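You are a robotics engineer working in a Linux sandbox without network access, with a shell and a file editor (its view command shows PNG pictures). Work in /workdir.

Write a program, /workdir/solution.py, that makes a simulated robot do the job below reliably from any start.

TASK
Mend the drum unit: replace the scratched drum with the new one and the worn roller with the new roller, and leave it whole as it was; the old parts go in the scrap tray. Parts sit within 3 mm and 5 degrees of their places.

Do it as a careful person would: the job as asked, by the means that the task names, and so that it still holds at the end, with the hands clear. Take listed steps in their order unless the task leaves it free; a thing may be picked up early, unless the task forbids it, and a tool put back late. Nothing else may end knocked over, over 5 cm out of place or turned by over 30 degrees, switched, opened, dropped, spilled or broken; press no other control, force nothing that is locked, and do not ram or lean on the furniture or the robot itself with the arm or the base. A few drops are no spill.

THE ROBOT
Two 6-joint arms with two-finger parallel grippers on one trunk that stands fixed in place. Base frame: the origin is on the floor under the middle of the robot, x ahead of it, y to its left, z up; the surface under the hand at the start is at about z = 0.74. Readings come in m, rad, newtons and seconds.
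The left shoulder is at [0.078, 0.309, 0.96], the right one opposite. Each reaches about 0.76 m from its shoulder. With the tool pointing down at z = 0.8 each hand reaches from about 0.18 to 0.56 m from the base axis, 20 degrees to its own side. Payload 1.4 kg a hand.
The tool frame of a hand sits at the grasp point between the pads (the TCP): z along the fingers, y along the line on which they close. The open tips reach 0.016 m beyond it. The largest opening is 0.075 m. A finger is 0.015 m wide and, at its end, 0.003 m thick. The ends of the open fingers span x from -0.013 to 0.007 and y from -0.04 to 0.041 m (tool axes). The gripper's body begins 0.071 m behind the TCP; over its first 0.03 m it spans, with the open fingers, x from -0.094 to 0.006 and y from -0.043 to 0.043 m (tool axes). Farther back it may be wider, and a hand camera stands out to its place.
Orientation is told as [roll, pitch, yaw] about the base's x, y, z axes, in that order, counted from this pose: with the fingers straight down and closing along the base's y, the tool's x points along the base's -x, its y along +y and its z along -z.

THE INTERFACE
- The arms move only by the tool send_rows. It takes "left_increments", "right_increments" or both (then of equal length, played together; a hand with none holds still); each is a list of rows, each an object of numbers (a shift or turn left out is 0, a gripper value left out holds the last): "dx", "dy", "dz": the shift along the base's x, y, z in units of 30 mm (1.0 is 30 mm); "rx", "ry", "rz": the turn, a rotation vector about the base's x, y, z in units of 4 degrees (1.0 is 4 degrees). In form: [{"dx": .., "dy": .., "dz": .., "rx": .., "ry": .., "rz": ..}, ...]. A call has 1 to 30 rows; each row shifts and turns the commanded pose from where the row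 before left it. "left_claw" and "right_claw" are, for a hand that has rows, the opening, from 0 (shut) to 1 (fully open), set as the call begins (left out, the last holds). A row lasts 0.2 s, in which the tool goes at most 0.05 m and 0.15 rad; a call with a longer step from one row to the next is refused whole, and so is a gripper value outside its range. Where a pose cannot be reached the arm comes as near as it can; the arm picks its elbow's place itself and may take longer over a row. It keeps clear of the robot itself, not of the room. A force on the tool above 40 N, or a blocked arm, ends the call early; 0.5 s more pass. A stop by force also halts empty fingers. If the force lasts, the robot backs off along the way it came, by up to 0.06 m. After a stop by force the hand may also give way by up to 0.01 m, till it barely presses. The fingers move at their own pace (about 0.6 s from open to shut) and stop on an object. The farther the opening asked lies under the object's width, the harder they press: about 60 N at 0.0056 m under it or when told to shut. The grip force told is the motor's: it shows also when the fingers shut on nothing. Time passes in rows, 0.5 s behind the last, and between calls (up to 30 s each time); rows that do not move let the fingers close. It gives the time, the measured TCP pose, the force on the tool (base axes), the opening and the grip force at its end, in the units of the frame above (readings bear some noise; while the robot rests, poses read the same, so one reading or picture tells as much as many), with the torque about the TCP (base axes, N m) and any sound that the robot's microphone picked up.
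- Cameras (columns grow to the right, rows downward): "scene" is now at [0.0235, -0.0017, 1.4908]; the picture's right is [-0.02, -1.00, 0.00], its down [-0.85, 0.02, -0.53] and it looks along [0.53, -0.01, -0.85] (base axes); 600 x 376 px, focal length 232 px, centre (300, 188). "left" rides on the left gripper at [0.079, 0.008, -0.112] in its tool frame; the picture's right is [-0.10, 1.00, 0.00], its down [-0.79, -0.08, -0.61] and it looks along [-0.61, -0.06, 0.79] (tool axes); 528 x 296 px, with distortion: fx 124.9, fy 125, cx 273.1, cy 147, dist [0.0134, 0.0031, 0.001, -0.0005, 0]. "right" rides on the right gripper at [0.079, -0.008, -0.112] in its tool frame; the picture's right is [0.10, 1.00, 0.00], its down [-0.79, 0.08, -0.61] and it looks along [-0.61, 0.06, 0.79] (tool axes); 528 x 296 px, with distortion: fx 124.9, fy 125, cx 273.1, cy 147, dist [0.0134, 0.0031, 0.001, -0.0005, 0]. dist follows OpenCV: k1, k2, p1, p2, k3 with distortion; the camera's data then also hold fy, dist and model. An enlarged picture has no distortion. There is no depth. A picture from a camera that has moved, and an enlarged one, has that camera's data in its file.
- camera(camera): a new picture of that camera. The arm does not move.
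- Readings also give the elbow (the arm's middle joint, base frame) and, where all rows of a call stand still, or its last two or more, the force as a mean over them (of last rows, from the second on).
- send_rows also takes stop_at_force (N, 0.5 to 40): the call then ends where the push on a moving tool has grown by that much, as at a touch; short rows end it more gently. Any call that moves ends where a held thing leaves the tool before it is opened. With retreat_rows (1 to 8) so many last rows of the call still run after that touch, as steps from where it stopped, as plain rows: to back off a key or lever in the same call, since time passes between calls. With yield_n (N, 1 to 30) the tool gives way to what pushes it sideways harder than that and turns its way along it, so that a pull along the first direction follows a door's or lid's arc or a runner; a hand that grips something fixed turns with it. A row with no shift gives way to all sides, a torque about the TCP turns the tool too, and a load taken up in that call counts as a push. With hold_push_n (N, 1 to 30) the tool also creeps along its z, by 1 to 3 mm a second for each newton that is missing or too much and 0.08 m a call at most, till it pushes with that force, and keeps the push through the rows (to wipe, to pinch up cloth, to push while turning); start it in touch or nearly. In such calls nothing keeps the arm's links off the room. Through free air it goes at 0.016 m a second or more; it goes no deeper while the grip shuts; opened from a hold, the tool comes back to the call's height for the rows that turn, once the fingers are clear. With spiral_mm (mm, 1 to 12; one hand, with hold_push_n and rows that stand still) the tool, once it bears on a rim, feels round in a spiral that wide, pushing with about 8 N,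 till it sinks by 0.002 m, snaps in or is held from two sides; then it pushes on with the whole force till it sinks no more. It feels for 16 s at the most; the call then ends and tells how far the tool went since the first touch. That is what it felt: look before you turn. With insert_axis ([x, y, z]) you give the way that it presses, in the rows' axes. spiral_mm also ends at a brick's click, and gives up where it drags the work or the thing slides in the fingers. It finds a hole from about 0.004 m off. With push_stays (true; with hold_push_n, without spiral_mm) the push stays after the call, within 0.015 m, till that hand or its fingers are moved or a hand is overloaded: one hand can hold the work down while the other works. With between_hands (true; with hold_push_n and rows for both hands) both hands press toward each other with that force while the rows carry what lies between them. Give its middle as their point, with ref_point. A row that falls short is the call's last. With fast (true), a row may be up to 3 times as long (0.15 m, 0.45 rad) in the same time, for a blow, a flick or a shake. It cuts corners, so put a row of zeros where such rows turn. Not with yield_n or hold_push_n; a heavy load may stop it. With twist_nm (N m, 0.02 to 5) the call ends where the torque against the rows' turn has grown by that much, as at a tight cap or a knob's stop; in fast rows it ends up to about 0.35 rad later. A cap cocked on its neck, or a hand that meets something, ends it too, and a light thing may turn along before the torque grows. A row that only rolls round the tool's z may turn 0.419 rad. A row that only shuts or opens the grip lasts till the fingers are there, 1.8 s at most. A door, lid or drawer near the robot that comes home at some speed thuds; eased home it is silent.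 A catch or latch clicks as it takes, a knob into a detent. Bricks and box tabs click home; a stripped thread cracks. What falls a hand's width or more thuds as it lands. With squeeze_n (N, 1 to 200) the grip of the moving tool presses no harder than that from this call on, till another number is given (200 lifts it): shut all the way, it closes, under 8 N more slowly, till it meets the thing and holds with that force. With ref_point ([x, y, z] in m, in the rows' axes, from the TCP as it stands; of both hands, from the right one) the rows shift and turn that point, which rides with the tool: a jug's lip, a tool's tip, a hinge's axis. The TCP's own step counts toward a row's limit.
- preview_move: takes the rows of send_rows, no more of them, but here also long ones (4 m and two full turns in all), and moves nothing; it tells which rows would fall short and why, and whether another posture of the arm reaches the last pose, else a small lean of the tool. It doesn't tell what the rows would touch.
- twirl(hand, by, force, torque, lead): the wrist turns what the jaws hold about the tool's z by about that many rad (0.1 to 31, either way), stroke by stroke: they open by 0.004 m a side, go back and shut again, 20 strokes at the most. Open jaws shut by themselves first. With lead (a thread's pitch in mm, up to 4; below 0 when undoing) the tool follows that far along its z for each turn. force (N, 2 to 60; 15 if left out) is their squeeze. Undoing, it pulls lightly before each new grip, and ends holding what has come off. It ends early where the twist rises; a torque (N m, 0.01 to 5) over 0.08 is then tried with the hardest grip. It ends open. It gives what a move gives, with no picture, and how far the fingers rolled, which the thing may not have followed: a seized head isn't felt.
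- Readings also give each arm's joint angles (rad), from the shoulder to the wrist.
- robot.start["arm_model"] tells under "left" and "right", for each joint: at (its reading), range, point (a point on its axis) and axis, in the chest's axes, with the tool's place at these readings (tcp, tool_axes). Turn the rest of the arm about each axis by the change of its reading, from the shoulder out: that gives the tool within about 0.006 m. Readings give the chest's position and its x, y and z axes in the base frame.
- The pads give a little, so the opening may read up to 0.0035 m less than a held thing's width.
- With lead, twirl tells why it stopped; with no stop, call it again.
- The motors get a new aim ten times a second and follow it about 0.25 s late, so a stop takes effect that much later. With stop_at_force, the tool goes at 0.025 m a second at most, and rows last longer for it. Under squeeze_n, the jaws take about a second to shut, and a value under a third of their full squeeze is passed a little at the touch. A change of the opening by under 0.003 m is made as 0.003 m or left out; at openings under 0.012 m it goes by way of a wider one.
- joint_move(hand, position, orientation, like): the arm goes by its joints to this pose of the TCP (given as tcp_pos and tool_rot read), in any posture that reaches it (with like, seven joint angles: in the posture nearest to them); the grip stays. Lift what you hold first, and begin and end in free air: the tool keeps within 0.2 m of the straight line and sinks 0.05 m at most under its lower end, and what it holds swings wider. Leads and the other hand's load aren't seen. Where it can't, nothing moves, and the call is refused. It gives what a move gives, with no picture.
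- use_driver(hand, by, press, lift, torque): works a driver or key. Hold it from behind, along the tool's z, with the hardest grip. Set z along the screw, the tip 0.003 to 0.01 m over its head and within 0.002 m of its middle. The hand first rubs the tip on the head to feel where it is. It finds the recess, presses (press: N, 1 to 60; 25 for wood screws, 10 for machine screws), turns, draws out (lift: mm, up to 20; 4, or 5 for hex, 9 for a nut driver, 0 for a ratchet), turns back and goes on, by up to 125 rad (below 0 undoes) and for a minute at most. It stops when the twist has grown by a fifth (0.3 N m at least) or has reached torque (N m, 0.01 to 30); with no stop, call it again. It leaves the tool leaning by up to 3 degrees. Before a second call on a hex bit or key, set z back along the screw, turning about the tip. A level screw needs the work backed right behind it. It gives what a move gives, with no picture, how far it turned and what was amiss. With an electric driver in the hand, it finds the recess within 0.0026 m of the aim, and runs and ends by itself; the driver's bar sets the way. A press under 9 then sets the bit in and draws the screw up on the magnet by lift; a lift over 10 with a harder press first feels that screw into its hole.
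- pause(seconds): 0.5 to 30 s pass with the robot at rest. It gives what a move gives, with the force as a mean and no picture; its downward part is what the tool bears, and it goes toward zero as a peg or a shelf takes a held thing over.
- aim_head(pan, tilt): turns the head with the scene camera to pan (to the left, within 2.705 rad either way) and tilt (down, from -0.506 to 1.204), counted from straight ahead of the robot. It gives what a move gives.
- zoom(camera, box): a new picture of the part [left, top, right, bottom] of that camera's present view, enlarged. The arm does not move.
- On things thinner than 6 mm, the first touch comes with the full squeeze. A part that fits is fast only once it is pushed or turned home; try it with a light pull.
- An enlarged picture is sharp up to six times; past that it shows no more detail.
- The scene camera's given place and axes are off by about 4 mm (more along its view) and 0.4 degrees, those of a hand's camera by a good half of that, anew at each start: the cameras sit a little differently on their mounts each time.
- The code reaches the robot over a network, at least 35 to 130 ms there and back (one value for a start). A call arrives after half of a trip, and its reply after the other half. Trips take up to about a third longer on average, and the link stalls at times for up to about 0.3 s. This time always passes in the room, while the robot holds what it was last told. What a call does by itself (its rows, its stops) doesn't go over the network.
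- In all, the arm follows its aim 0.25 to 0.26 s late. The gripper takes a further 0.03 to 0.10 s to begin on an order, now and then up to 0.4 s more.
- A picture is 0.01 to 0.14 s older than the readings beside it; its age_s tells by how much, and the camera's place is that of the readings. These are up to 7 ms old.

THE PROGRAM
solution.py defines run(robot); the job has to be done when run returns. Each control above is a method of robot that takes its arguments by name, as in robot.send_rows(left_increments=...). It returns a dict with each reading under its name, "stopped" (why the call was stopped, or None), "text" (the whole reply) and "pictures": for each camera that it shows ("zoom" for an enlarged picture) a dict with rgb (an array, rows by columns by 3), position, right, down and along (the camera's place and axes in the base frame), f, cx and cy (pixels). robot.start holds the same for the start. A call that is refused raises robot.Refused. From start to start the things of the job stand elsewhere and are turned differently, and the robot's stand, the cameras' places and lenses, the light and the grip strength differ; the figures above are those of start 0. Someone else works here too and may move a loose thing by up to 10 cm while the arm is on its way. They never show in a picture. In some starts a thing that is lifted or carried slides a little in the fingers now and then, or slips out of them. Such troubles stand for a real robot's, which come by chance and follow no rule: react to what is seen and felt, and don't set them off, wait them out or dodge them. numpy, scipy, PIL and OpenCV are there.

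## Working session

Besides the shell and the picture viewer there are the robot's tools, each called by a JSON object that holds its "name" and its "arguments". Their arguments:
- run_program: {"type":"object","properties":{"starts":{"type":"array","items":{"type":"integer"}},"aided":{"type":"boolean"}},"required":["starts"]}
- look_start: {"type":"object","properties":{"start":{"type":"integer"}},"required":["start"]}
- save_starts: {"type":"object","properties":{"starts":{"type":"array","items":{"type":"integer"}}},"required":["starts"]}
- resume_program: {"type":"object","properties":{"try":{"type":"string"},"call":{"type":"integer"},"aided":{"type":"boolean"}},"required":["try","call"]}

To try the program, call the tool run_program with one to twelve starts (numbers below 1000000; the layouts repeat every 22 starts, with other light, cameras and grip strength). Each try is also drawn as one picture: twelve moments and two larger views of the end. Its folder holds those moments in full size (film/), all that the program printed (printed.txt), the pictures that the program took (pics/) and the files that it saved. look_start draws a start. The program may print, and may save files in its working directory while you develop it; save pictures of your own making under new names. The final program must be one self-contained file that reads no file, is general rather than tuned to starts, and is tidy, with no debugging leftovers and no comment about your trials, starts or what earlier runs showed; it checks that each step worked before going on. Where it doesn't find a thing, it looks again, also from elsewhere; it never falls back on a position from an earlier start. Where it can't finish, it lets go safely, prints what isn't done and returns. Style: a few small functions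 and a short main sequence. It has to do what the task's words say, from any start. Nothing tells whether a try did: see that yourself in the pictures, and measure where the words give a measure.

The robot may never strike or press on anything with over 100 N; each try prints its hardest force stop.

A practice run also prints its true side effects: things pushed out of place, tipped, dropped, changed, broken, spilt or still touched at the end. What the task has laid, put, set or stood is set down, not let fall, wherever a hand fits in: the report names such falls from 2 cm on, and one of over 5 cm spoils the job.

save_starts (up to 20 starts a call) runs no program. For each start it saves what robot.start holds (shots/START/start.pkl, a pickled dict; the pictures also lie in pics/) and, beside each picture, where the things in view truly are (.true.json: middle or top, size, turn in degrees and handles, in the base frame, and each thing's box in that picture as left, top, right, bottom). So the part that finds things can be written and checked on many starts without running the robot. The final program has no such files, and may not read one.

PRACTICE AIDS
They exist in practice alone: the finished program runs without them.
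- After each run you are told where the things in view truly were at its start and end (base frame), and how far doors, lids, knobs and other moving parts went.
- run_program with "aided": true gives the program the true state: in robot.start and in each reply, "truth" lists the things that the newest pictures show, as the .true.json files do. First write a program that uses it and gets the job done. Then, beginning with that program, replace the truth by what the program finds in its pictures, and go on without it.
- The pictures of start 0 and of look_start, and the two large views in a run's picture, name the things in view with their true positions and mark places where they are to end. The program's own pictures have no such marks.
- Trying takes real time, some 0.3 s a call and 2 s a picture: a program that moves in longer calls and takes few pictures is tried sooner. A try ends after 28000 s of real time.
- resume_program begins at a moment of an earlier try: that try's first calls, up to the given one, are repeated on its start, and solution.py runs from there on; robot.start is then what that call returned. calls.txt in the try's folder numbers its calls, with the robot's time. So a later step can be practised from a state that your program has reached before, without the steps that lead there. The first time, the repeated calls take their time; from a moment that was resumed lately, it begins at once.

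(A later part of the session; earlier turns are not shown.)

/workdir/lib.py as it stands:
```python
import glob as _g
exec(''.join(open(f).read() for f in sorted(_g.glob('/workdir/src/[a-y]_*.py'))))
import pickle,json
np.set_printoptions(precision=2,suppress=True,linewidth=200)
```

```bash
cd /workdir && cat dev.py lg.sh build.py refit.py tile.py && ./lg.sh 021_start0 | head -120
```

```text
import pickle, time, traceback
np.set_printoptions(precision=1,suppress=True,linewidth=200)
_log=open('log.txt','w')
def log(*a):
    _log.write(' '.join(str(x) for x in a)+'\n'); _log.flush()
def show(d): return np.r_[d[:3],np.degrees(d[3:])].round(1)
def xyz(T): return np.r_[T[:3,3],Rotation.from_matrix(T[:3,:3]).as_euler('xyz',degrees=True)].round(1)
class Spy:
    n=0; truth=None; last=None
    def __init__(s,r): s.r=r; s.start=r.start; s.Refused=r.Refused
    def __getattr__(s,name):
        f=getattr(s.r,name)
        def call(**kw):
            r=f(**kw); Spy.n+=1
            if r.get('truth'): Spy.truth=r['truth']
            if name=='send_rows':
                for h in('left','right'):
                    if h+'_increments' not in kw: continue
                    extra=[l[:90] for l in r['text'].split('\n') if not l.startswith(('left_','right_','chest','head','clock','left joints','right joints'))]
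                    log(f'    #{Spy.n}',h[0],'t',r['clock'],'p',(np.array(r[h+'_tcp_pos'])*1000).round(1),np.degrees(r[h+'_tool_rot']).round(1),'F',np.array(r[h+'_wrist_force']),'g',round(r[h+'_finger_gap']*1000,1),round(r[h+'_finger_force']),extra or '')
            return r
        return call
def tr(*names):
    if Spy.truth is None: return
    t=Spy.truth['things'] if isinstance(Spy.truth,dict) else Spy.truth
    log('   truth',[(x['name'],x['centre'],x['yaw'],x['tilt']) for x in t if any(n in x['name'] for n in names) and 'centre' in x])
def draw(view,subjects,others,scale=1,gamma=0.6,dots=True):
    im=cv2.resize((255*(view.rgb/255.)**gamma).astype(np.uint8),None,fx=scale,fy=scale,interpolation=cv2.INTER_CUBIC)
    P,N,C,_=outline(view,subjects,others)
    if dots and len(P):
        sc=view.focal/np.median(P[:,2]); o,st=find_edges(view,view.pixels(P),N,C,max(3,round(1.5*sc)))
        for q,a,b in zip(view.pixels(P),o,st): cv2.circle(im,tuple(((q+0.5)*scale*16-8).astype(int)),int(8*scale**.7),(255,0,255) if b<=3 else (0,255,255) if abs(a)<max(1.5,0.7*sc) else (255,255,0) if a>0 else (0,0,255),-1,cv2.LINE_8,4)
    return im[...,::-1].copy()
def _name(b): return getattr(b,'name','hand' if b.solids is PALM else 'cam' if not b.solids else 'tip')
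def _err(b):
    if Spy.truth is None: return
    t=Spy.truth['things'] if isinstance(Spy.truth,dict) else Spy.truth
    c=[x for x in t if _name(b) in x['name'] and 'centre' in x]
    if not c: return
    C=np.vstack([s.corners for s in b.solids]); m=carry(b.pose,(C.min(0)+C.max(0))/2); x=min(c,key=lambda x:norm(np.array(x['centre'])*1000-m))
    return np.r_[m-np.array(x['centre'])*1000,(heading(b.pose)-x['yaw']+45)%90-45]
_fit=fit; _k=[0]
def fit(views,subjects,others,doubts,reaches=REACHES):
    _k[0]+=1; before={b:b.local for b in doubts}
    small=[{k:v for k,v in vars(w).items() if k!='image'} for w in views]
    if len(reaches)>4: pickle.dump((small,subjects,others,doubts,reaches),open(f'f{_k[0]:03}.pkl','wb'))
    M=_fit(views,subjects,others,doubts,reaches)
    if len(reaches)<=4: log(f'      guess',_name(subjects[0]),xyz(subjects[0].pose)[[0,1,2,5]],[round(float(M[s]),2) for s in subjects[:2]]); return M
    sh=lambda b:{'housing':'H','scratched drum':'od','new drum':'nd','worn roller':'wr','new roller':'nr','scrap tray':'tray','guard':'G','clip':'c'}.get(_name(b),_name(b))
    fm=lambda a:'['+' '.join(f'{x+0:g}' for x in np.round(a,1)+0.)+']'
    log(f'  f{_k[0]:03} #{Spy.n} v{len(views)}',' '.join(f'{sh(s)}{M[s]*100:.0f}' for s in subjects),'|',' '.join(f'{sh(b)}{fm(xyz(inv(before[b])@b.local))}' for b in doubts if np.any(doubts[b])),'| at',fm(xyz(subjects[0].pose)[[0,1,2,5]]),*[f'{sh(b)}-true{fm(e)}' for b in subjects if b in doubts for e in [_err(b)] if e is not None])
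    ims=[draw(v,subjects,others) for v in views]; ims=[np.pad(i,((0,max(j.shape[0] for j in ims)-i.shape[0]),(0,0),(0,0))) for i in ims]; cv2.imwrite(f'f{_k[0]:03}.jpg',np.hstack(ims),[cv2.IMWRITE_JPEG_QUALITY,92])
    return M
class _P(pickle.Pickler):
    pass
def _dump(obj,f):
    small,subjects,others,doubts,reaches=obj; ids={}; out=[]
    def b(x):
        if x is None: return None
        if id(x) not in ids:
            ids[id(x)]=len(out); out.append(None)
            out[ids[id(x)]]=dict(name=_name(x),solids=[(s.corners,s.colour) for s in x.solids],local=x.local,parent=b(x.parent))
        return ids[id(x)]
    _pd(dict(views=[{**v,'camera':b(v['camera']),'rgb':cv2.imencode('.png',v['rgb'])[1]} for v in small],subjects=[b(x) for x in subjects],others=[b(x) for x in others],doubts={b(k):v for k,v in doubts.items()},reaches=reaches,bodies=out),f)
_pd=pickle.dump
class pickle: dump=staticmethod(_dump)
def _wrap(name,after=None):
    f=globals()[name]
    def g(*a,**k):
        log(name,*[getattr(x,'name') for x in a if hasattr(x,'name')],f'#{Spy.n}')
        r=f(*a,**k)
        if after: after(r,*a)
        return r
    globals()[name]=g
for _n in('bring','hold_down','set_down','insert','line_up','release','sink'): _wrap(_n)
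_wrap('take',lambda r,bench,arm,part,grip,width:log('   grip',xyz(grip@DOWN),width))
_misfit=Bench.misfit
def misfit(bench,part,seat):
    r=_misfit(bench,part,seat); log('   misfit',r,xyz(inv(seat)@inv(bench.housing.pose)@part.pose)); return r
Bench.misfit=misfit
_print=print
def print(*a): log('PRINT',*a); _print(*a)
_guesses=Bench.guesses
def _g(self,view,thing):
    _pd(dict(rgb=cv2.imencode('.png',view.rgb)[1],f=view.focal,c=view.centre,cam=view.camera.pose),open(f'search_{Spy.n}.pkl','wb'))
    return _guesses(self,view,thing)
Bench.guesses=_g
_run=run
def run(robot):
    try: _run(Spy(robot))
    except Exception:
        log(traceback.format_exc()); _print(traceback.format_exc()[-200:])
#!/bin/bash
# usage: lg.sh run [from-pattern] 
f=$(ls -d runs/$1*/ | head -1)log.txt
grep -v '^    #' $f | grep -v guess | sed 's/  */ /g; s/-0\. /0 /g; s/\. / /g' | cut -c1-210
import sys,pickle
# usage: build.py [final] | build.py dev exp.py
import glob,os
mods=sorted(glob.glob('src/[a-y]_*.py'))
src=''.join(open(f).read() for f in mods)
if sys.argv[1]=='final':
    src+=open('src/z_main.py').read()
else:
    arm={s:pickle.load(open(f'shots/{s}/start.pkl','rb'))['arm_model'] for s in [0]}
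    if os.path.exists('src/z_main.py'): src+=open('src/z_main.py').read()
    src+='\nARM=%r\n'%arm[0]+open('dev.py').read()+''.join(open(f).read() for f in sys.argv[2:])
open('solution.py','w').write(src)
from lib import *
import sys
def load(f):
    d=pickle.load(open(f,'rb')); B=[]
    known={'housing':HOUSING,'scrap tray':TRAY,'guard':GUARD,'clip':CLIP,'scratched drum':DRUM,'new drum':DRUM,'worn roller':WORN_ROLLER,'new roller':NEW_ROLLER}
    for b in d['bodies']:
        x=Body(known.get(b['name']) or [Solid(*s) for s in b['solids']],b['local']); x.name=b['name']; B.append(x)
    for x,b in zip(B,d['bodies']): x.parent=None if b['parent'] is None else B[b['parent']]
    V=[View(dict(rgb=cv2.imdecode(v['rgb'],1),f=v['focal'],cx=v['centre'][0]+.5,cy=v['centre'][1]+.5),B[v['camera']]) for v in d['views']]
    return V,[B[i] for i in d['subjects']],[B[i] for i in d['others']],{B[k]:v for k,v in d['doubts'].items()},d['reaches']
def xyz(T): return np.r_[T[:3,3],Rotation.from_matrix(T[:3,:3]).as_euler('xyz',degrees=True)].round(1)
def draw(view,subjects,others,scale=1,gamma=0.6,dots=True):
    im=cv2.resize((255*(view.rgb/255.)**gamma).astype(np.uint8),None,fx=scale,fy=scale,interpolation=cv2.INTER_CUBIC)
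    P,N,C,_=outline(view,subjects,others)
    if dots and len(P):
        sc=view.focal/np.median(P[:,2]); o,st=find_edges(view,view.pixels(P),N,C,max(3,round(1.5*sc)))
        for q,a,b in zip(view.pixels(P),o,st): cv2.circle(im,tuple(((q+0.5)*scale*16-8).astype(int)),int(8*scale**.7),(255,0,255) if b<=3 else (0,255,255) if abs(a)<max(1.5,0.7*sc) else (255,255,0) if a>0 else (0,0,255),-1,cv2.LINE_8,4)
    return im[...,::-1].copy()
if __name__=='__main__':
    V,S,O,D,R=load(sys.argv[1]); sc=float(sys.argv[2]) if len(sys.argv)>2 else 1
    pre=[draw(v,S,O,sc) for v in V]; before={b:b.local for b in D}
    M=fit(V,S,O,D); print([(s.name,round(float(M[s]),2)) for s in S],[(b.name,xyz(inv(before[b])@b.local)) for b in D],xyz(S[0].pose))
    import tile; tile.tile(([*pre] if sc==1 else [])+[draw(v,S,O,sc) for v in V],'v/a.png',len(V) if sc==1 else 1)
import sys,cv2,numpy as np
def tile(files,out,cols=2,scale=1.0,gamma=1.0):
    ims=[]
    for f in files:
        im=cv2.imread(f) if isinstance(f,str) else f
        if gamma!=1: im=(255*(im/255.)**gamma).astype(np.uint8)
        if scale!=1: im=cv2.resize(im,None,fx=scale,fy=scale,interpolation=cv2.INTER_CUBIC if scale>1 else cv2.INTER_AREA)
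        if isinstance(f,str): cv2.putText(im,f.split('/')[-1][:-4],(3,14),0,0.5,(0,255,255),1)
        ims.append(im)
    rows=[ims[i:i+cols] for i in range(0,len(ims),cols)]
    W=max(sum(i.shape[1] for i in r) for r in rows); H=sum(max(i.shape[0] for i in r) for r in rows)
    m=np.zeros((H,W,3),np.uint8); y=0
    for r in rows:
        x=0
        for i in r: m[y:y+i.shape[0],x:x+i.shape[1]]=i; x+=i.shape[1]
        y+=max(i.shape[0] for i in r)
    cv2.imwrite(out,m)
if __name__=='__main__':
    tile(sys.argv[5:],sys.argv[1],int(sys.argv[2]),float(sys.argv[3]),float(sys.argv[4]))
 f009 #6 v1 H87 G97 c84 c85 od52 wr38 | H[0.1 4.4 0 0 0 0] cam[0 0 8.9 0.3 0 0] | at [442.6 -70.5 740 -88.4] H-true[1.9 2.5 0 -0.4]
 f014 #8 v1 tray90 | tray[0 0 0 0 0 -0.1] | at [557.4 -310.8 740 -0.1]
 f019 #10 v1 nd65 | nd[-0.7 -0.3 0 0 0 0.1] | at [478.4 176.6 758 15.5] nd-true[4.4 3.6 -6 0.5]
 f020 #10 v1 nd65 | nd[-0.7 -0.3 0 0 0 0.1] | at [478.4 176.6 758 15.5] nd-true[4.4 3.6 -6 0.5]
 f025 #12 v1 nr83 | nr[-0.6 -0.3 0 0 0 -0.1] | at [491 132.8 752 15.4] nr-true[5 2.8 -6 0.4]
 f026 #14 v1 tip83 tip80 | cam[-2 -3.3 3.2 0 0 0] | at [269.1 -49.5 859.8 -180]
 f027 #18 v1 tip79 tip83 | cam[-1.5 -0.3 -0.5 0 0 0] | at [271.2 -166.6 855.6 -179.9]
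bring guard #20
 f028 #21 v1 H88 G97 c84 c84 od50 wr38 | H[0 0 0 0 0 0] | at [442.6 -70.5 740 -88.4] H-true[1.9 2.5 0 -0.4]
 f029 #22 v1 G97 | G[0 0.2 -0.2 -0.5 0.1 0.1] | at [454.3 -70.2 808.8 -88.3] G-true[2.3 2.3 -0.4 -0.3]
 misfit [0.1 0.3 0.5] [ 0 0.2 -0.2 -0.5 0.1 0.1]
hold_down left #23
 f030 #27 v1 H86 G97 c84 c84 od50 wr38 | H[0 0 0 0 0 0] | at [442.6 -70.5 740 -88.4] H-true[1.8 2.5 0 -0.4]
 f031 #27 v2 H58 G48 c68 c36 od43 wr38 | hand[-0.7 -3.5 -4.3 -0.9 -0.2 0.2] H[0 0 0 0 0 0] | at [442.6 -70.5 740 -88.4] H-true[1.8 2.5 0 -0.4]
 f032 #27 v2 H80 G97 c79 c87 od48 wr38 | hand[-2.3 -2 -1.1 0 1.2 0.7] H[0 0 0 0 0 0] | at [442.6 -70.5 740 -88.4] H-true[1.8 2.5 0 -0.4]
 f033 #31 v1 H86 G97 c84 c84 od50 wr21 | H[0 0 0 0 0 0] | at [442.6 -70.5 740 -88.4] H-true[1.9 2.5 0 -0.4]
 f034 #31 v3 H86 G89 c83 c91 od54 wr21 | hand[-0.9 1.2 -1.3 -0.1 -0.2 -0.3] H[0 0 0 0 0 0] | at [442.6 -70.5 740 -88.4] H-true[1.9 2.5 0 -0.4]
take right guard #39
 f035 #43 v1 H85 G97 c73 c84 od53 wr39 | H[0.3 0.2 0 0 0 0] | at [442.8 -70.8 740 -88.3] H-true[2 2.2 0 -0.3]
 f036 #43 v2 H65 G59 c42 c48 od50 wr39 | hand[-2.5 1.2 0.7 0.3 0.8 -1.1] H[0 0 0 0 0 0] | at [442.8 -70.8 740 -88.3] H-true[2 2.2 0 -0.3]
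 f037 #43 v2 H85 G98 c91 c88 od61 wr39 | hand[0.8 1.6 -1.1 0.6 -0.9 0.4] H[0 0 0 0 0 0] | at [442.8 -70.8 740 -88.3] H-true[2 2.2 0 -0.3]
 f038 #47 v1 H85 G97 c73 c84 od50 wr38 | H[0.1 0 0 0 0 0] | at [442.8 -70.9 740 -88.3] H-true[2 2.1 0 -0.3]
 f039 #47 v3 H85 G79 c91 c92 od56 wr38 | hand[0.4 0.1 -0.2 -0.2 -0.2 -0.2] H[0 0 0 0 0 0] | at [442.8 -70.9 740 -88.3] H-true[2 2.1 0 -0.3]
 grip [ 0 -0.6 11.8 0 -10 90 ] 58
release right guard #65
 f040 #70 v1 H79 c84 c85 od93 wr73 | H[0.5 -0.1 0 0 0 0] | at [442.7 -71.4 740 -88.3] H-true[2 2.6 0 -0.3]
 f041 #71 v1 G97 | G[0.1 0.7 0 0 0 0] | at [340.1 -69 773.7 -88.2] G-true[2.1 2.5 -0.7 -0.2]
bring clip #71
 f042 #72 v1 H78 c84 c85 od93 wr63 | H[0 0 0 0 0 0] | at [442.7 -71.5 740 -88.3] H-true[2 2.5 0 -0.3]
 f043 #73 v1 c84 | c[-0.1 0 0 0 0.2 0.1] | at [420 56 807.1 -88.3] c-true[2 2.1 0 -0.3]
 misfit [0.1 0 0.1] [-0.1 0 0 0 0.2 0.1]
hold_down right #74
 f044 #78 v1 H82 c84 c84 od93 wr73 | H[0 0 0 0 0 0] | at [442.7 -71.5 740 -88.3] H-true[1.9 2.5 0 -0.3]
 f045 #78 v2 H79 c90 c89 od96 wr73 | hand[-0.3 0.6 -0.2 0 0.2 0] H[0 0 0 0 0 0] | at [442.7 -71.5 740 -88.3] H-true[1.9 2.5 0 -0.3]
 f046 #82 v1 H81 c84 c84 od92 wr73 | H[0 0 0 0 0 0] | at [442.7 -71.5 740 -88.3] H-true[1.9 2.5 0 -0.3]
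 f047 #82 v3 H87 c82 c85 od92 wr73 | hand[1 -1.2 1.5 0 0 0] H[0 0 0 0 0 0] | at [442.7 -71.5 740 -88.3] H-true[1.9 2.5 0 -0.3]
take left clip #91
 f048 #95 v1 H78 c72 c83 od93 wr73 | H[0 0.2 0 0 0 0] | at [442.9 -71.5 740 -88.4] H-true[2.1 2.5 0 -0.4]
 f049 #95 v2 H85 c90 c83 od91 wr73 | hand[-2.4 -3.5 0.4 -0.4 0.4 0.3] H[0 0 0 0 0 0] | at [442.9 -71.5 740 -88.4] H-true[2.1 2.5 0 -0.4]
 f050 #99 v1 H85 c0 c84 od93 wr63 | H[0 -0.1 0 0 0 0] | at [442.8 -71.5 740 -88.3] H-true[2 2.5 0 -0.3]
 f051 #99 v3 H92 c89 c84 od93 wr63 | hand[-0.1 0.2 0.4 0 0.1 -0.1] H[0 0 0 0 0 0] | at [442.8 -71.5 740 -88.3] H-true[2 2.5 0 -0.3]
release left clip #104
PRINT clip: the clip is stuck
 f052 #112 v1 H80 c85 od93 wr63 | H[-0.2 -0.8 0 0 0 0.2] | at [442 -71.3 740 -88.1] H-true[2.3 2.7 0 -0.1]
 f053 #113 v1 c83 | c[0.2 -0.4 0 0 0 -0.5] | at [418.6 56 807.6 -88.3] c-true[1.6 2 0.5 -0.3]
take left clip #114
 f054 #118 v2 c94 | c[0 -0.2 -0.1 0.1 0 -0.2] hand[-0.6 -0.4 0 0 -0.1 0] | at [418.4 56 807.5 -88.5] c-true[1.4 2 0.4 -0.5]
 f055 #123 v3 c96 | c[-1.2 -0.3 0.4 0.2 -0.1 0] hand[0.2 0 1.4 0 0 0] | at [418.1 57.2 807.8 -88.5] c-true[1 3.2 0.7 -0.5]
 grip [ -0.5 0 11.5 0 -10 0 ] 24.2
release left clip #135
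 f056 #140 v1 H3 c0 od1 wr0 | H[-1.7 0.8 0 0 0 0.4] | at [442.8 -69.6 740 -87.7] H-true[104.1 -181.6 -29 10.3]
 f057 #140 v1 H8 c0 od1 wr8 | H[0.6 -0.9 0 0 0 -0.1] | at [427.1 -47.4 740 -88.2] H-true[88.4 -159.4 -29 9.8]
 f066 #142 v1 H14 c20 od4 wr0 | H[-0.7 -0.4 0 0 0 -0.1] | at [428.3 234.3 740 52.2] H-true[89.1 122.4 -29 -29.8]
 f067 #142 v1 H17 c7 od11 wr0 | H[-0.3 0.2 0 0 0 -0.3] | at [400.1 227.9 740 58.3] H-true[60.9 116 -29 -23.7]
 f068 #143 v1 H23 c54 od8 wr9 | H[-0.6 -0.3 0 0 0 0] | at [533.4 440.5 740 168.9] H-true[194.3 328.3 -29 -3.1]
 f069 #143 v1 H23 c54 od8 wr9 | H[-0.6 -0.3 0 0 0 0] | at [533.4 440.5 740 168.9] H-true[194.3 328.3 -29 -3.1]
 f070 #144 v1 H19 c11 od0 wr22 | H[0.6 -1.7 0 0 0 0.3] | at [395 109 740 82.6] H-true[55.7 -3 -29 0.6]
 f071 #144 v1 H8 c11 od1 wr13 | H[-0.7 0.2 0 0 0 0] | at [396.4 108 740 82.3] H-true[57.1 -4 -29 0.3]
PRINT clip: the housing is not to be seen
 f072 #145 v1 H19 c13 od1 wr12 | H[0.7 -1.3 0 0 0 0.2] | at [394.6 109.2 740 82.5] H-true[55.4 -2.8 -29 0.5]
 f073 #145 v1 H9 c12 od2 wr3 | H[-1.2 0 0 0 0 -0.1] | at [396.5 107.4 740 82.2] H-true[57.3 -4.5 -29 0.2]
 f082 #147 v1 H19 c22 od10 wr0 | H[1.3 -0.4 0 0 0 0.1] | at [430.2 236.4 740 52.5] H-true[91 124.5 -29 -29.5]
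 f083 #147 v1 H19 c34 od14 wr0 | H[1.3 -0.5 0 0 0 0.1] | at [458.4 218.5 740 39.8] H-true[119.3 106.7 -29 -42.2]
 f084 #148 v1 H21 c54 od9 wr9 | H[-0.4 -0.3 0 0 0 -0.4] | at [533.3 440.5 740 168.8] H-true[194.2 328.3 -29 -3.2]
 f085 #148 v1 H17 c17 od7 wr22 | H[0.5 -0.1 0 0 0 0.3] | at [532.4 440.5 740 167.3] H-true[193.3 328.2 -29 -4.7]
 f086 #149 v1 H18 c14 od1 wr31 | H[0.6 -1.1 0 0 0 0.1] | at [394.5 108.9 740 82.4] H-true[55.2 -3.1 -29 0.4]
 f087 #149 v1 H9 c19 od1 wr13 | H[-0.3 0.1 0 0 0 -0.1] | at [396.7 108.1 740 82.2] H-true[57.4 -3.8 -29 0.2]
PRINT clip: the housing is not to be seen
 f088 #150 v1 H17 c15 od1 wr22 | H[0.7 -1.4 0 0 0 0.3] | at [394.8 108.9 740 82.6] H-true[55.6 -3 -29 0.6]
 f089 #150 v1 H11 c16 od1 wr12 | H[-0.8 0.2 0 0 0 -0.4] | at [396.5 107.6 740 81.9] H-true[57.2 -4.4 -29 -0.1]
 f098 #152 v1 H21 c53 od8 wr9 | H[-0.2 0 0 0 0 -0.1] | at [533.2 440.1 740 168.8] H-true[194.1 327.9 -29 -3.2]
 f099 #152 v1 H21 c53 od8 wr9 | H[-0.2 0 0 0 0 -0.1] | at [533.2 440.1 740 168.8] H-true[194.1 327.9 -29 -3.2]
 f100 #153 v1 H19 c15 od7 wr0 | H[0.9 -0.5 0 0 0 -0.1] | at [429.8 235.9 740 52.2] H-true[90.6 124.1 -29 -29.8]
 f101 #153 v1 H19 c29 od13 wr0 | H[1 -0.3 0 0 0 -0.3] | at [457.7 218.4 740 39.4] H-true[118.6 106.6 -29 -42.6]
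 f102 #154 v1 H9 c11 od1 wr12 | H[0.1 -1.2 0 0 0 0.3] | at [395.2 108.3 740 82.6] H-true[55.9 -3.7 -29 0.6]
 f103 #154 v1 H25 c21 od2 wr0 | H[1.3 -1.5 0 0 0 0.4] | at [399 109.4 740 84.8] H-true[59.8 -2.6 -29 2.8]
PRINT clip: the housing is not to be seen
 f104 #155 v1 H6 c21 od1 wr18 | H[0.1 -1.6 0 0 0 0.4] | at [395.5 108.2 740 82.7] H-true[56.2 -3.8 -29 0.7]
 f105 #155 v1 H20 c22 od1 wr0 | H[1.6 -1.5 0 0 0 0.4] | at [399.1 109.7 740 84.8] H-true[59.8 -2.3 -29 2.8]
 f114 #157 v1 H22 c34 od7 wr12 | H[-0.5 -0.3 0 0 0 0] | at [533.4 440.6 740 169.3] H-true[194.3 328.4 -29 -2.7]
 f115 #157 v1 H23 c17 od4 wr23 | H[0.4 0.1 0 0 0 0.2] | at [532.4 440.4 740 167.3] H-true[193.3 328.1 -29 -4.7]
 f116 #158 v1 H14 c11 od1 wr0 | H[0 0.1 0 0 0 0.3] | at [528.2 440.5 740 -5.7] H-true[189.2 328.7 -29 2.3]
 f117 #158 v1 H26 c14 od7 wr0 | H[-1 -0.7 0 0 0 -0.1] | at [530.6 450.1 740 0.3] H-true[191.6 338.4 -29 8.3]
 f118 #159 v1 H13 c12 od2 wr0 | H[-0.6 -1.4 0 0 0 0.4] | at [395.5 107.4 740 82.8] H-true[56.3 -4.6 -29 0.8]
 f119 #159 v1 H16 c27 od2 wr0 | H[1.8 -1.2 0 0 0 0.3] | at [399 109.9 740 84.8] H-true[59.8 -2.1 -29 2.8]
PRINT clip: the housing is not to be seen
 f120 #160 v1 H7 c11 od0 wr19 | H[0.5 -1.3 0 0 0 0.4] | at [395.5 108.5 740 82.8] H-true[56.3 -3.5 -29 0.8]
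 f121 #160 v1 H21 c17 od2 wr1 | H[1.4 -1.2 0 0 0 0.4] | at [399 109.5 740 84.9] H-true[59.8 -2.5 -29 2.9]
 f130 #162 v1 H19 c54 od4 wr0 | H[-0.1 -0.4 0 0 0 -0.3] | at [532.9 440.7 740 168.7] H-true[193.9 328.4 -29 -3.3]
 f131 #162 v1 H19 c54 od4 wr0 | H[-0.1 -0.4 0 0 0 -0.3] | at [532.9 440.7 740 168.7] H-true[193.9 328.4 -29 -3.3]
 f132 #163 v1 H20 c10 od0 wr0 | H[-0.2 0.7 0 0 0 0.3] | at [528.2 441.1 740 -6.3] H-true[189.2 329.4 -29 1.7]
 f133 #163 v1 H26 c19 od0 wr27 | H[-1.1 -0.5 0 0 0 0.3] | at [530.7 450.4 740 0] H-true[191.7 338.6 -29 8]
 f134 #164 v1 H21 c17 od2 wr12 | H[0.6 -0.9 0 0 0 0.4] | at [395.1 109 740 82.8] H-true[55.9 -2.9 -29 0.8]
 f135 #164 v1 H22 c18 od3 wr0 | H[0.8 -1.3 0 0 0 0.3] | at [399 109.2 740 84.8] H-true[59.7 -2.8 -29 2.8]
PRINT clip: the housing is not to be seen
 f136 #165 v1 H16 c13 od2 wr18 | H[0.7 -1.5 0 0 0 0.4] | at [395.7 109 740 82.8] H-true[56.5 -2.9 -29 0.8]
 f137 #165 v1 H22 c21 od2 wr3 | H[1.2 -1.2 0 0 0 0.3] | at [399 109.6 740 84.8] H-true[59.7 -2.4 -29 2.8]
 f146 #167 v1 H16 c11 od1 wr0 | H[-0.3 0.6 0 0 0 0.1] | at [528 440.7 740 -6] H-true[189 328.9 -29 2]
 f147 #167 v1 H25 c24 od6 wr0 | H[-1.2 -0.4 0 0 0 0.1] | at [530.6 450.2 740 0.2] H-true[191.6 338.4 -29 8.2]
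 f148 #168 v1 H18 c9 od1 wr22 | H[0.7 -1.4 0 0 0 0.3] | at [394.9 108.9 740 82.6] H-true[55.7 -3.1 -29 0.6]
 f149 #168 v1 H12 c8 od1 wr8 | H[-1.1 0.1 0 0 0 0.1] | at [396.6 107.3 740 82.3] H-true[57.4 -4.7 -29 0.3]
 f150 #169 v1 H16 c22 od9 wr0 | H[1.1 -0.1 0 0 0 0.1] | at [429.9 236.3 740 52.5] H-true[90.7 124.5 -29 -29.5]
 f151 #169 v1 H14 c34 od11 wr0 | H[0.9 -0.6 0 0 0 -0.3] | at [458.2 218.1 740 39.5] H-true[119 106.3 -29 -42.5]
PRINT clip: the housing is not to be seen
PRINT not done: clip
```

```bash
cd /workdir && grep -E '^    #(8[3-9]|9[01]|10[0-9]|11[01]|12[4-9]|13[0-9]) ' runs/021_start0/log.txt | sed 's/  */ /g' | cut -c1-250; ls runs/021_start0 | grep -v '^f[0-9]' ; ls runs/021_start0/film
```

```text
 #83 r t 116.5 p [465.8 -97.7 798.1] [ 0.6 -11.2 -2.4] F [-3.5 -1.6 0.6] g 0.0 46 
 #84 r t 117.5 p [466.7 -98.3 796.2] [ 0.6 -11.3 -2.5] F [-1.4 0.3 1.2] g 0.0 46 
 #85 r t 118.5 p [466.2 -97.5 795.7] [ 0.3 -11.3 -2.1] F [-2.5 -1.4 0.5] g 0.0 46 
 #86 r t 119.5 p [465.8 -98.3 792.2] [ 0.3 -10.9 -2.2] F [-5.7 -2.6 0.8] g 0.0 46 
 #87 r t 120.6 p [465.7 -98.7 790.8] [ 0.3 -10.8 -2.2] F [-0.4 -1.1 2.8] g 0.0 46 
 #88 r t 121.8 p [465.6 -98.5 790.1] [ 0.2 -10.8 -2.2] F [-1.3 -0.3 5.7] g 0.0 47 
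 #89 r t 123.6 p [464.3 -98.9 788.4] [ 0.2 -10.9 -2.1] F [ 2.2 1.2 17.9] g 0.0 46 
 #90 r t 125.2 p [ 462.2 -100.8 785.7] [ 0.1 -10.8 -2.2] F [ 1.6 0.9 23.1] g 0.0 46 
 #91 r t 126.5 p [ 460.3 -101.2 782.1] [ 0.1 -10.8 -2.1] F [ 0.2 -0.3 28.1] g 0.0 46 
 #100 l t 136.8 p [424. 52.9 821.1] [ -1.3 -10.4 -93.9] F [-5.5 4.1 1.2] g 36.1 0 
 #101 l t 137.8 p [424.1 52.3 816.7] [ -1.2 -10.7 -93.9] F [0.4 0.2 0.5] g 36.1 0 
 #102 l t 138.8 p [423.7 52.6 816.7] [ -1.3 -10.6 -93.8] F [ 0.5 -1.3 3.8] g 23.0 60 ['heard: pop']
 #103 l t 141.6 p [424.4 52. 827.6] [ -1.8 -10.7 -93.5] F [ 1.4 -2.1 -19.5] g 23.0 60 ['heard: snap']
 #104 l t 143.9 p [422.8 53. 817.2] [ -2. -10.8 -93.2] F [-0.6 -1.5 0. ] g 23.0 60 
 #105 l t 144.7 p [423.8 51.9 816.5] [ -1.5 -10.8 -93.4] F [ 0.5 -0.3 0.8] g 33.9 0 
 #106 l t 146.3 p [425.6 51.4 848.7] [ -1.3 -10.9 -93.8] F [ 1.5 -1.4 -2.1] g 33.9 0 
 #107 l t 147.0 p [425.9 52. 861.5] [ -1.3 -10.9 -93.8] F [-0.5 0. -2.2] g 33.9 0 
 #108 l t 151.2 p [253.7 414.1 981.5] [-2.1 0.6 -5.7] F [-1.5 -1. -1.3] g 33.9 0 
 #109 r t 153.0 p [464.6 -97.4 790.7] [ 0.6 -11.2 -2.3] F [ 0.2 -0.3 2.8] g 0.0 46 
 #110 r t 154.8 p [463.9 -97.8 857.4] [ 0.5 -10.9 -2.3] F [ 0.3 0.7 -2.1] g 0.0 46 
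 #111 r t 158.5 p [ 251.4 -417.7 983. ] [ 0.3 0.8 -4.2] F [ 0.6 -0.3 0.4] g 0.0 46 
 #124 l t 168.8 p [423.4 54.7 824.4] [ -1.6 -10.6 -93.7] F [-0.5 0.4 1.7] g 37.0 0 
 #125 l t 169.8 p [422.7 54.7 822.3] [ -1.6 -10.6 -94. ] F [0.1 0. 0.9] g 37.0 0 
 #126 l t 170.8 p [422.3 55.5 818.1] [ -1.3 -10.5 -94.1] F [ 1.2 -2.1 -0.9] g 37.0 0 
 #127 l t 171.7 p [422.7 55. 818.7] [ -1.4 -10.5 -94.1] F [-2.3 1.7 -0.2] g 23.0 60 
 #128 l t 174.1 p [419.4 61.8 834.4] [ -2.5 -8.8 -93.8] F [ 1.1 0.2 -4.6] g 23.0 60 
 #129 l t 175.1 p [420. 61. 861.3] [ -2.4 -8.8 -93.9] F [-0.9 0. -4.7] g 23.0 59 
 #130 l t 178.9 p [325.2 245.8 863.4] [ -0.5 -10.2 -93.5] F [ 3.8 -2.1 -3.9] g 23.0 60 
 #131 l t 180.0 p [331.5 240.7 816.7] [ 1.3 -12.4 -94.1] F [-1.8 2.7 23.2] g 23.0 60 
 #132 l t 181.1 p [335.5 245.3 814.3] [ 2. -10.7 -93.9] F [ 0. 0.8 17.3] g 23.0 60 ['stops so far: 1, the hardest at 62 N', 'stopped in row 3 (left hand): the force on the tool passed its limit at 62 N (the readings']
 #133 l t 182.1 p [336.2 245.4 815.5] [ 2.2 -10.6 -93.9] F [-0.4 -0.2 4.8] g 23.0 60 ['stops so far: 1, the hardest at 62 N', 'stopped in row 2 (left hand): the force on the tool changed by as much as was asked; the c']
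 #134 l t 183.1 p [336.6 245.9 815.7] [ 2.1 -10.6 -93.7] F [ 0.1 -1.5 1.6] g 23.0 60 ['stops so far: 1, the hardest at 62 N', 'stopped in row 2 (left hand): the force on the tool changed by as much as was asked; the c']
 #135 l t 184.2 p [336.3 245.5 815.6] [ 2.2 -10.6 -93.9] F [ 2.7 -0.9 3.1] g 23.0 60 ['stops so far: 1, the hardest at 62 N', 'stopped in row 2 (left hand): the force on the tool changed by as much as was asked; the c']
 #136 l t 185.1 p [334.7 244.7 815.9] [ 2.1 -10.5 -93.9] F [0.8 0.3 0.3] g 34.2 0 ['stops so far: 1, the hardest at 62 N']
 #137 l t 186.7 p [335.5 245.7 847.1] [ 2.1 -10.5 -93.8] F [ 0.8 -0.4 -2.5] g 34.2 0 ['stops so far: 1, the hardest at 62 N']
 #138 l t 187.6 p [335. 244.8 862.8] [ 2.2 -10.5 -94. ] F [ 0.4 -0.3 -1.5] g 34.2 0 ['stops so far: 1, the hardest at 62 N']
 #139 l t 191.0 p [255. 416.9 981.9] [-2.2 0.2 -5.8] F [ 0.3 0.2 -0.3] g 34.2 0 ['stops so far: 1, the hardest at 62 N']
calls.txt
film
film.png
log.txt
pics
printed.txt
search_11.pkl
search_141.pkl
search_146.pkl
search_151.pkl
search_156.pkl
search_161.pkl
search_166.pkl
search_5.pkl
search_7.pkl
search_9.pkl
solution.py
00_0s.png
01_11s.png
02_27s.png
03_46s.png
04_65s.png
05_83s.png
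06_96s.png
07_117s.png
08_138s.png
09_165s.png
10_195s.png
11_223s.png
```

```bash
cd /workdir && grep -E 'pop|snap|PRINT|^take|^hold_down|^bring|stopped in' runs/021_start2/log.txt | sed 's/  */ /g; s/.stops so far[^,]*, the hardest at//' | cut -c1-170 | head -90
```

```text
bring guard #20
hold_down right #23
take left guard #40
 #57 l t 86.3 p [424.2 34.5 837.7] [ 5.9 -37.3 14.1] F [-1.3 0.6 -1.9] g 58.9 54 ['heard: pop']
 #65 l t 101.9 p [610.1 77.3 781.6] [ 1. -34.1 -12.7] F [-1.8 0. 0.1] g 58.9 54 ['stopped in row 3 (left hand): the force on the tool changed by as much as was asked; the
 #66 l t 102.9 p [609.7 77.7 781.1] [ 1. -33.9 -12.7] F [-4.7 1.5 -0.6] g 58.9 54 ['stopped in row 2 (left hand): the force on the tool changed by as much as was asked; t
 #67 l t 103.8 p [609.2 77. 780.1] [ 1. -34. -12.8] F [-0.2 -0.5 -0.3] g 58.9 53 ['stopped in row 1 (left hand): the force on the tool changed by as much as was asked; th
bring clip #73
hold_down right #76
take left clip #92
PRINT clip: the grip missed the clip
hold_down right #114
take left clip #132
PRINT clip: the grip missed the clip
hold_down right #153
take left clip #175
PRINT clip: the grip missed the clip
hold_down right #196
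take left clip #213
PRINT clip: the grip missed the clip
hold_down right #236
take left clip #251
PRINT clip: the grip missed the clip
hold_down right #273
take left clip #294
 #310 l t 427.2 p [358.6 147.6 837.3] [ -3.4 -5.1 -72. ] F [ 0.3 -0.3 -1.1] g 22.9 54 ['heard: pop']
 #318 l t 443.8 p [494.8 158.2 770.8] [ -4.5 -5.9 -71.8] F [-1.3 1. -2. ] g 22.9 54 ['stopped in row 3 (left hand): the force on the tool changed by as much as was asked;
 #319 l t 444.8 p [494.6 157.9 770. ] [ -4.5 -5.9 -71.8] F [ 1.6 -0.8 0.4] g 22.9 54 ['stopped in row 2 (left hand): the force on the tool changed by as much as was asked
bring clip #325
hold_down left #328
take right clip #343
 #356 r t 488.8 p [ 431.4 -101.9 818. ] [ -2.7 -12.9 111.1] F [-2.2 -1.6 1.2] g 22.9 54 ['heard: pop']
 #357 r t 491.6 p [ 429.5 -100.9 830.8] [ -1.9 -13.2 110.5] F [ 2.5 2.5 -18.6] g 22.9 54 ['heard: snap']
PRINT clip: the clip is stuck
take right clip #368
 #385 r t 529.9 p [ 314.1 -136.5 819.7] [ -2.6 -14.9 110. ] F [-0.8 -0.8 19. ] g 22.9 54 [ 47 N', 'stopped in row 3 (right hand): the force on the tool passed its limit a
 #386 r t 530.9 p [ 314.8 -136.6 821. ] [ -2.8 -15. 110. ] F [-0.8 -1. 4.2] g 22.9 54 [ 47 N', 'stopped in row 2 (right hand): the force on the tool changed by as much as
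 #387 r t 532.0 p [ 315.1 -136.6 821.4] [ -2.8 -15. 109.9] F [1. 0.3 0.7] g 22.9 54 [ 47 N', 'stopped in row 2 (right hand): the force on the tool changed by as much as w
 #388 r t 533.0 p [ 314.6 -136.2 821.4] [ -2.8 -15.1 110. ] F [-0.7 0. -0.6] g 22.9 54 [ 47 N', 'stopped in row 2 (right hand): the force on the tool changed by as much a
hold_down left #398
take right clip #415
 #428 r t 583.6 p [ 314. -134.5 825.5] [ -1.7 -13.8 109.5] F [-0.2 0.6 1.1] g 22.9 54 ['heard: pop',  47 N', 'stopped in row 6 (left hand): the force on the tool passed i
 #436 r t 600.4 p [452.3 -60.4 775.9] [ -1.9 -13.2 110. ] F [ 0. 0.4 -0.9] g 22.9 54 [ 47 N', 'stopped in row 3 (right hand): the force on the tool changed by as much as 
 #437 r t 601.4 p [452.9 -60.5 775.2] [ -2. -13.2 109.9] F [ 1.8 0.7 -0.6] g 22.9 54 [ 47 N', 'stopped in row 2 (right hand): the force on the tool changed by as much as 
 #438 r t 602.6 p [452.5 -59.9 774.2] [ -2. -13.2 110. ] F [0.1 0. 0. ] g 22.9 54 [ 47 N', 'stopped in row 2 (right hand): the force on the tool changed by as much as was
bring scratched drum #444
take right scratched drum #447
 #466 r t 641.5 p [ 522.3 -228.9 772. ] [ 2.9 -11.6 3.3] F [-2.4 -0.2 -1.2] g 22.9 54 [ 47 N', 'stopped in row 3 (right hand): the force on the tool changed by as much as
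 #467 r t 642.7 p [ 522. -228.6 768.7] [ 2.9 -11.6 3.3] F [-1.6 -0.6 -1.3] g 22.9 54 [ 47 N', 'stopped in row 3 (right hand): the force on the tool changed by as much as 
bring worn roller #473
take right worn roller #476
 #494 r t 681.1 p [ 517.5 -177.1 762.8] [ 2.9 -11.8 3.1] F [-3.7 -0.5 0.8] g 10.7 55 [ 47 N', 'stopped in row 6 (right hand): the force on the tool changed by as much as 
bring new roller #500
take left new roller #502
 #517 l t 705.7 p [509.6 211.6 784.8] [ 2.4 -5.1 8.4] F [ 0.3 1.1 -2.9] g 0.0 42 [ 47 N', 'stopped in row 7 (left hand): the held thing left the tool; the commanded pose 
PRINT new roller: the new roller slipped out
take left new roller #523
 #541 l t 732.9 p [509.8 213.9 851.7] [ 2.1 -4.8 8.2] F [ 0.9 -0.2 0.1] g 0.0 42 [ 47 N', 'stopped in row 3 (left hand): the held thing left the tool; the commanded pose 
PRINT new roller: the new roller slipped out
take left new roller #548
bring new drum #589
take left new drum #594
bring clip #633
take left clip #635
 #668 l t 871.3 p [252.7 118.6 848.3] [ -2.3 -5.2 -73.7] F [ 0.3 -0.4 -2.3] g 33.9 0 ['heard: snap',  47 N']
bring clip #672
take right clip #674
 #709 r t 914.0 p [ 308.1 -135.6 815.4] [ -1.4 -13.1 108.8] F [ 0.8 0.6 21.2] g 22.9 54 ['heard: snap',  47 N']
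 #710 r t 915.4 p [ 312.3 -133.8 819.4] [ -1.9 -13.3 108.3] F [ 3.1 1.2 -0.9] g 22.9 54 ['heard: pop',  47 N']
bring guard #716
take left guard #719
 #740 l t 952.1 p [495.4 61.2 775.3] [ 1.8 -34.5 -15.3] F [ 1.6 -0.9 1.6] g 58.9 54 [ 47 N', 'stopped in row 5 (left hand): the force on the tool changed by as much as wa
take left guard #746
 #789 l t 1011.0 p [315.4 2.4 818.2] [ 5.2 -18.4 12.7] F [-1.3 3.3 24.8] g 59.2 55 ['heard: snap',  47 N']
PRINT done
```

```bash
cd /workdir && grep -hE 'pop' runs/0{17,18,19,20,21}*/log.txt | sed 's/  */ /g; s/.stops so far[^,]*, the hardest at//' | cut -c1-150 | head -70
```

```text
 #55 r t 76.9 p [450.7 -86. 842.9] [ 0.2 -8.8 -2.2] F [ 1.1 -0.3 -2. ] g 59.1 60 ['heard: pop']
 #98 l t 140.9 p [424.8 41.5 842.7] [ -1.7 -10.6 -93.4] F [-1. 0.2 -1.6] g 23.0 60 ['heard: pop']
 #145 r t 209.6 p [ 435.2 -235.6 840.6] [ 2.2 -10.3 86.9] F [ 1.1 0.5 -1.5] g 23.0 60 ['heard: pop']
 #49 r t 78.2 p [452.5 -72.4 843.2] [ 0.4 -8.7 -2. ] F [-0.5 -0.6 -2.7] g 59.1 60 ['heard: pop']
 #89 l t 144.2 p [424.3 51.7 839.1] [ -1.2 -10.4 -93.8] F [-0.1 -0.4 -2.9] g 23.0 60 ['heard: pop']
 #130 r t 212.0 p [ 423.7 -205.6 815.7] [ 2. -9.7 87.3] F [2.2 0.5 3.1] g 23.0 60 ['heard: pop']
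 #57 r t 79.5 p [451.1 -73.4 841.8] [ 0.1 -8.8 -2.1] F [ 0.8 0.3 -1.6] g 59.1 60 ['heard: pop']
 #102 l t 138.8 p [423.7 52.6 816.7] [ -1.3 -10.6 -93.8] F [ 0.5 -1.3 3.8] g 23.0 60 ['heard: pop']
 #57 l t 84.6 p [438.3 126.1 840.4] [ 0.6 -10.1 21.1] F [ 0.9 0.1 -1.7] g 59.0 57 ['heard: pop']
 #109 l t 159.4 p [366. 238.1 839.4] [ 0.3 -8.5 -68.7] F [-0.1 0. -1.9] g 22.9 57 ['heard: pop']
 #164 r t 237.5 p [462.3 -0.7 841.3] [ -0.9 -25.4 114.2] F [ 1.4 2.1 -0.3] g 22.9 57 ['heard: pop']
 #395 l t 493.2 p [364. 238.5 817.8] [ 0.2 -9.9 -68. ] F [-2.7 0.3 2.1] g 22.9 57 ['heard: pop']
 #57 l t 86.3 p [424.2 34.5 837.7] [ 5.9 -37.3 14.1] F [-1.3 0.6 -1.9] g 58.9 54 ['heard: pop']
 #310 l t 427.2 p [358.6 147.6 837.3] [ -3.4 -5.1 -72. ] F [ 0.3 -0.3 -1.1] g 22.9 54 ['heard: pop']
 #356 r t 488.8 p [ 431.4 -101.9 818. ] [ -2.7 -12.9 111.1] F [-2.2 -1.6 1.2] g 22.9 54 ['heard: pop']
 #428 r t 583.6 p [ 314. -134.5 825.5] [ -1.7 -13.8 109.5] F [-0.2 0.6 1.1] g 22.9 54 ['heard: pop',  47 N', 'stopped in row 6 (left hand): the force 
 #710 r t 915.4 p [ 312.3 -133.8 819.4] [ -1.9 -13.3 108.3] F [ 3.1 1.2 -0.9] g 22.9 54 ['heard: pop',  47 N']
 #66 r t 91.0 p [446. -71. 843.8] [ 0.4 -7.4 -6.1] F [ 0.6 0.2 -3.1] g 59.1 51 ['heard: pop']
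 #120 l t 161.5 p [438.8 73. 839.3] [ -4.8 -13.5 -95.4] F [-2.7 2.2 -0.8] g 23.0 52 ['heard: pop']
 #212 r t 279.8 p [ 399.8 -191.8 837.4] [ 1.2 -20.5 83.4] F [ 0.3 0.3 -1.6] g 23.0 51 ['heard: pop']
 #55 r t 86.8 p [500.6 46. 838.9] [ 3.9 -27.5 36.5] F [ 1. 0.4 -1.2] g 59.0 54 ['heard: pop']
 #105 l t 159.6 p [399.1 144.4 840.7] [ -3.6 -8. -46.1] F [ 0.5 0.2 -1.2] g 22.9 55 ['heard: pop']
 #155 r t 229.8 p [556.4 -71.1 839.2] [ 4. -28. 36.7] F [ 0.1 0.6 -0.9] g 13.0 55 ['heard: pop']
 #50 r t 81.2 p [506.4 -77.6 842.5] [ -2.1 -20.2 23.7] F [ 0. 0.8 -1.9] g 59.1 53 ['heard: pop']
 #97 l t 150.9 p [439.4 31.6 837. ] [ -1.4 -12. -70.4] F [ 0.9 -0.5 -0.6] g 22.9 53 ['heard: pop']
 #144 r t 221.0 p [ 533. -206. 842.5] [ 0.2 -16.8 -66.4] F [-1.1 0.1 -0.5] g 22.9 53 ['heard: pop']
```

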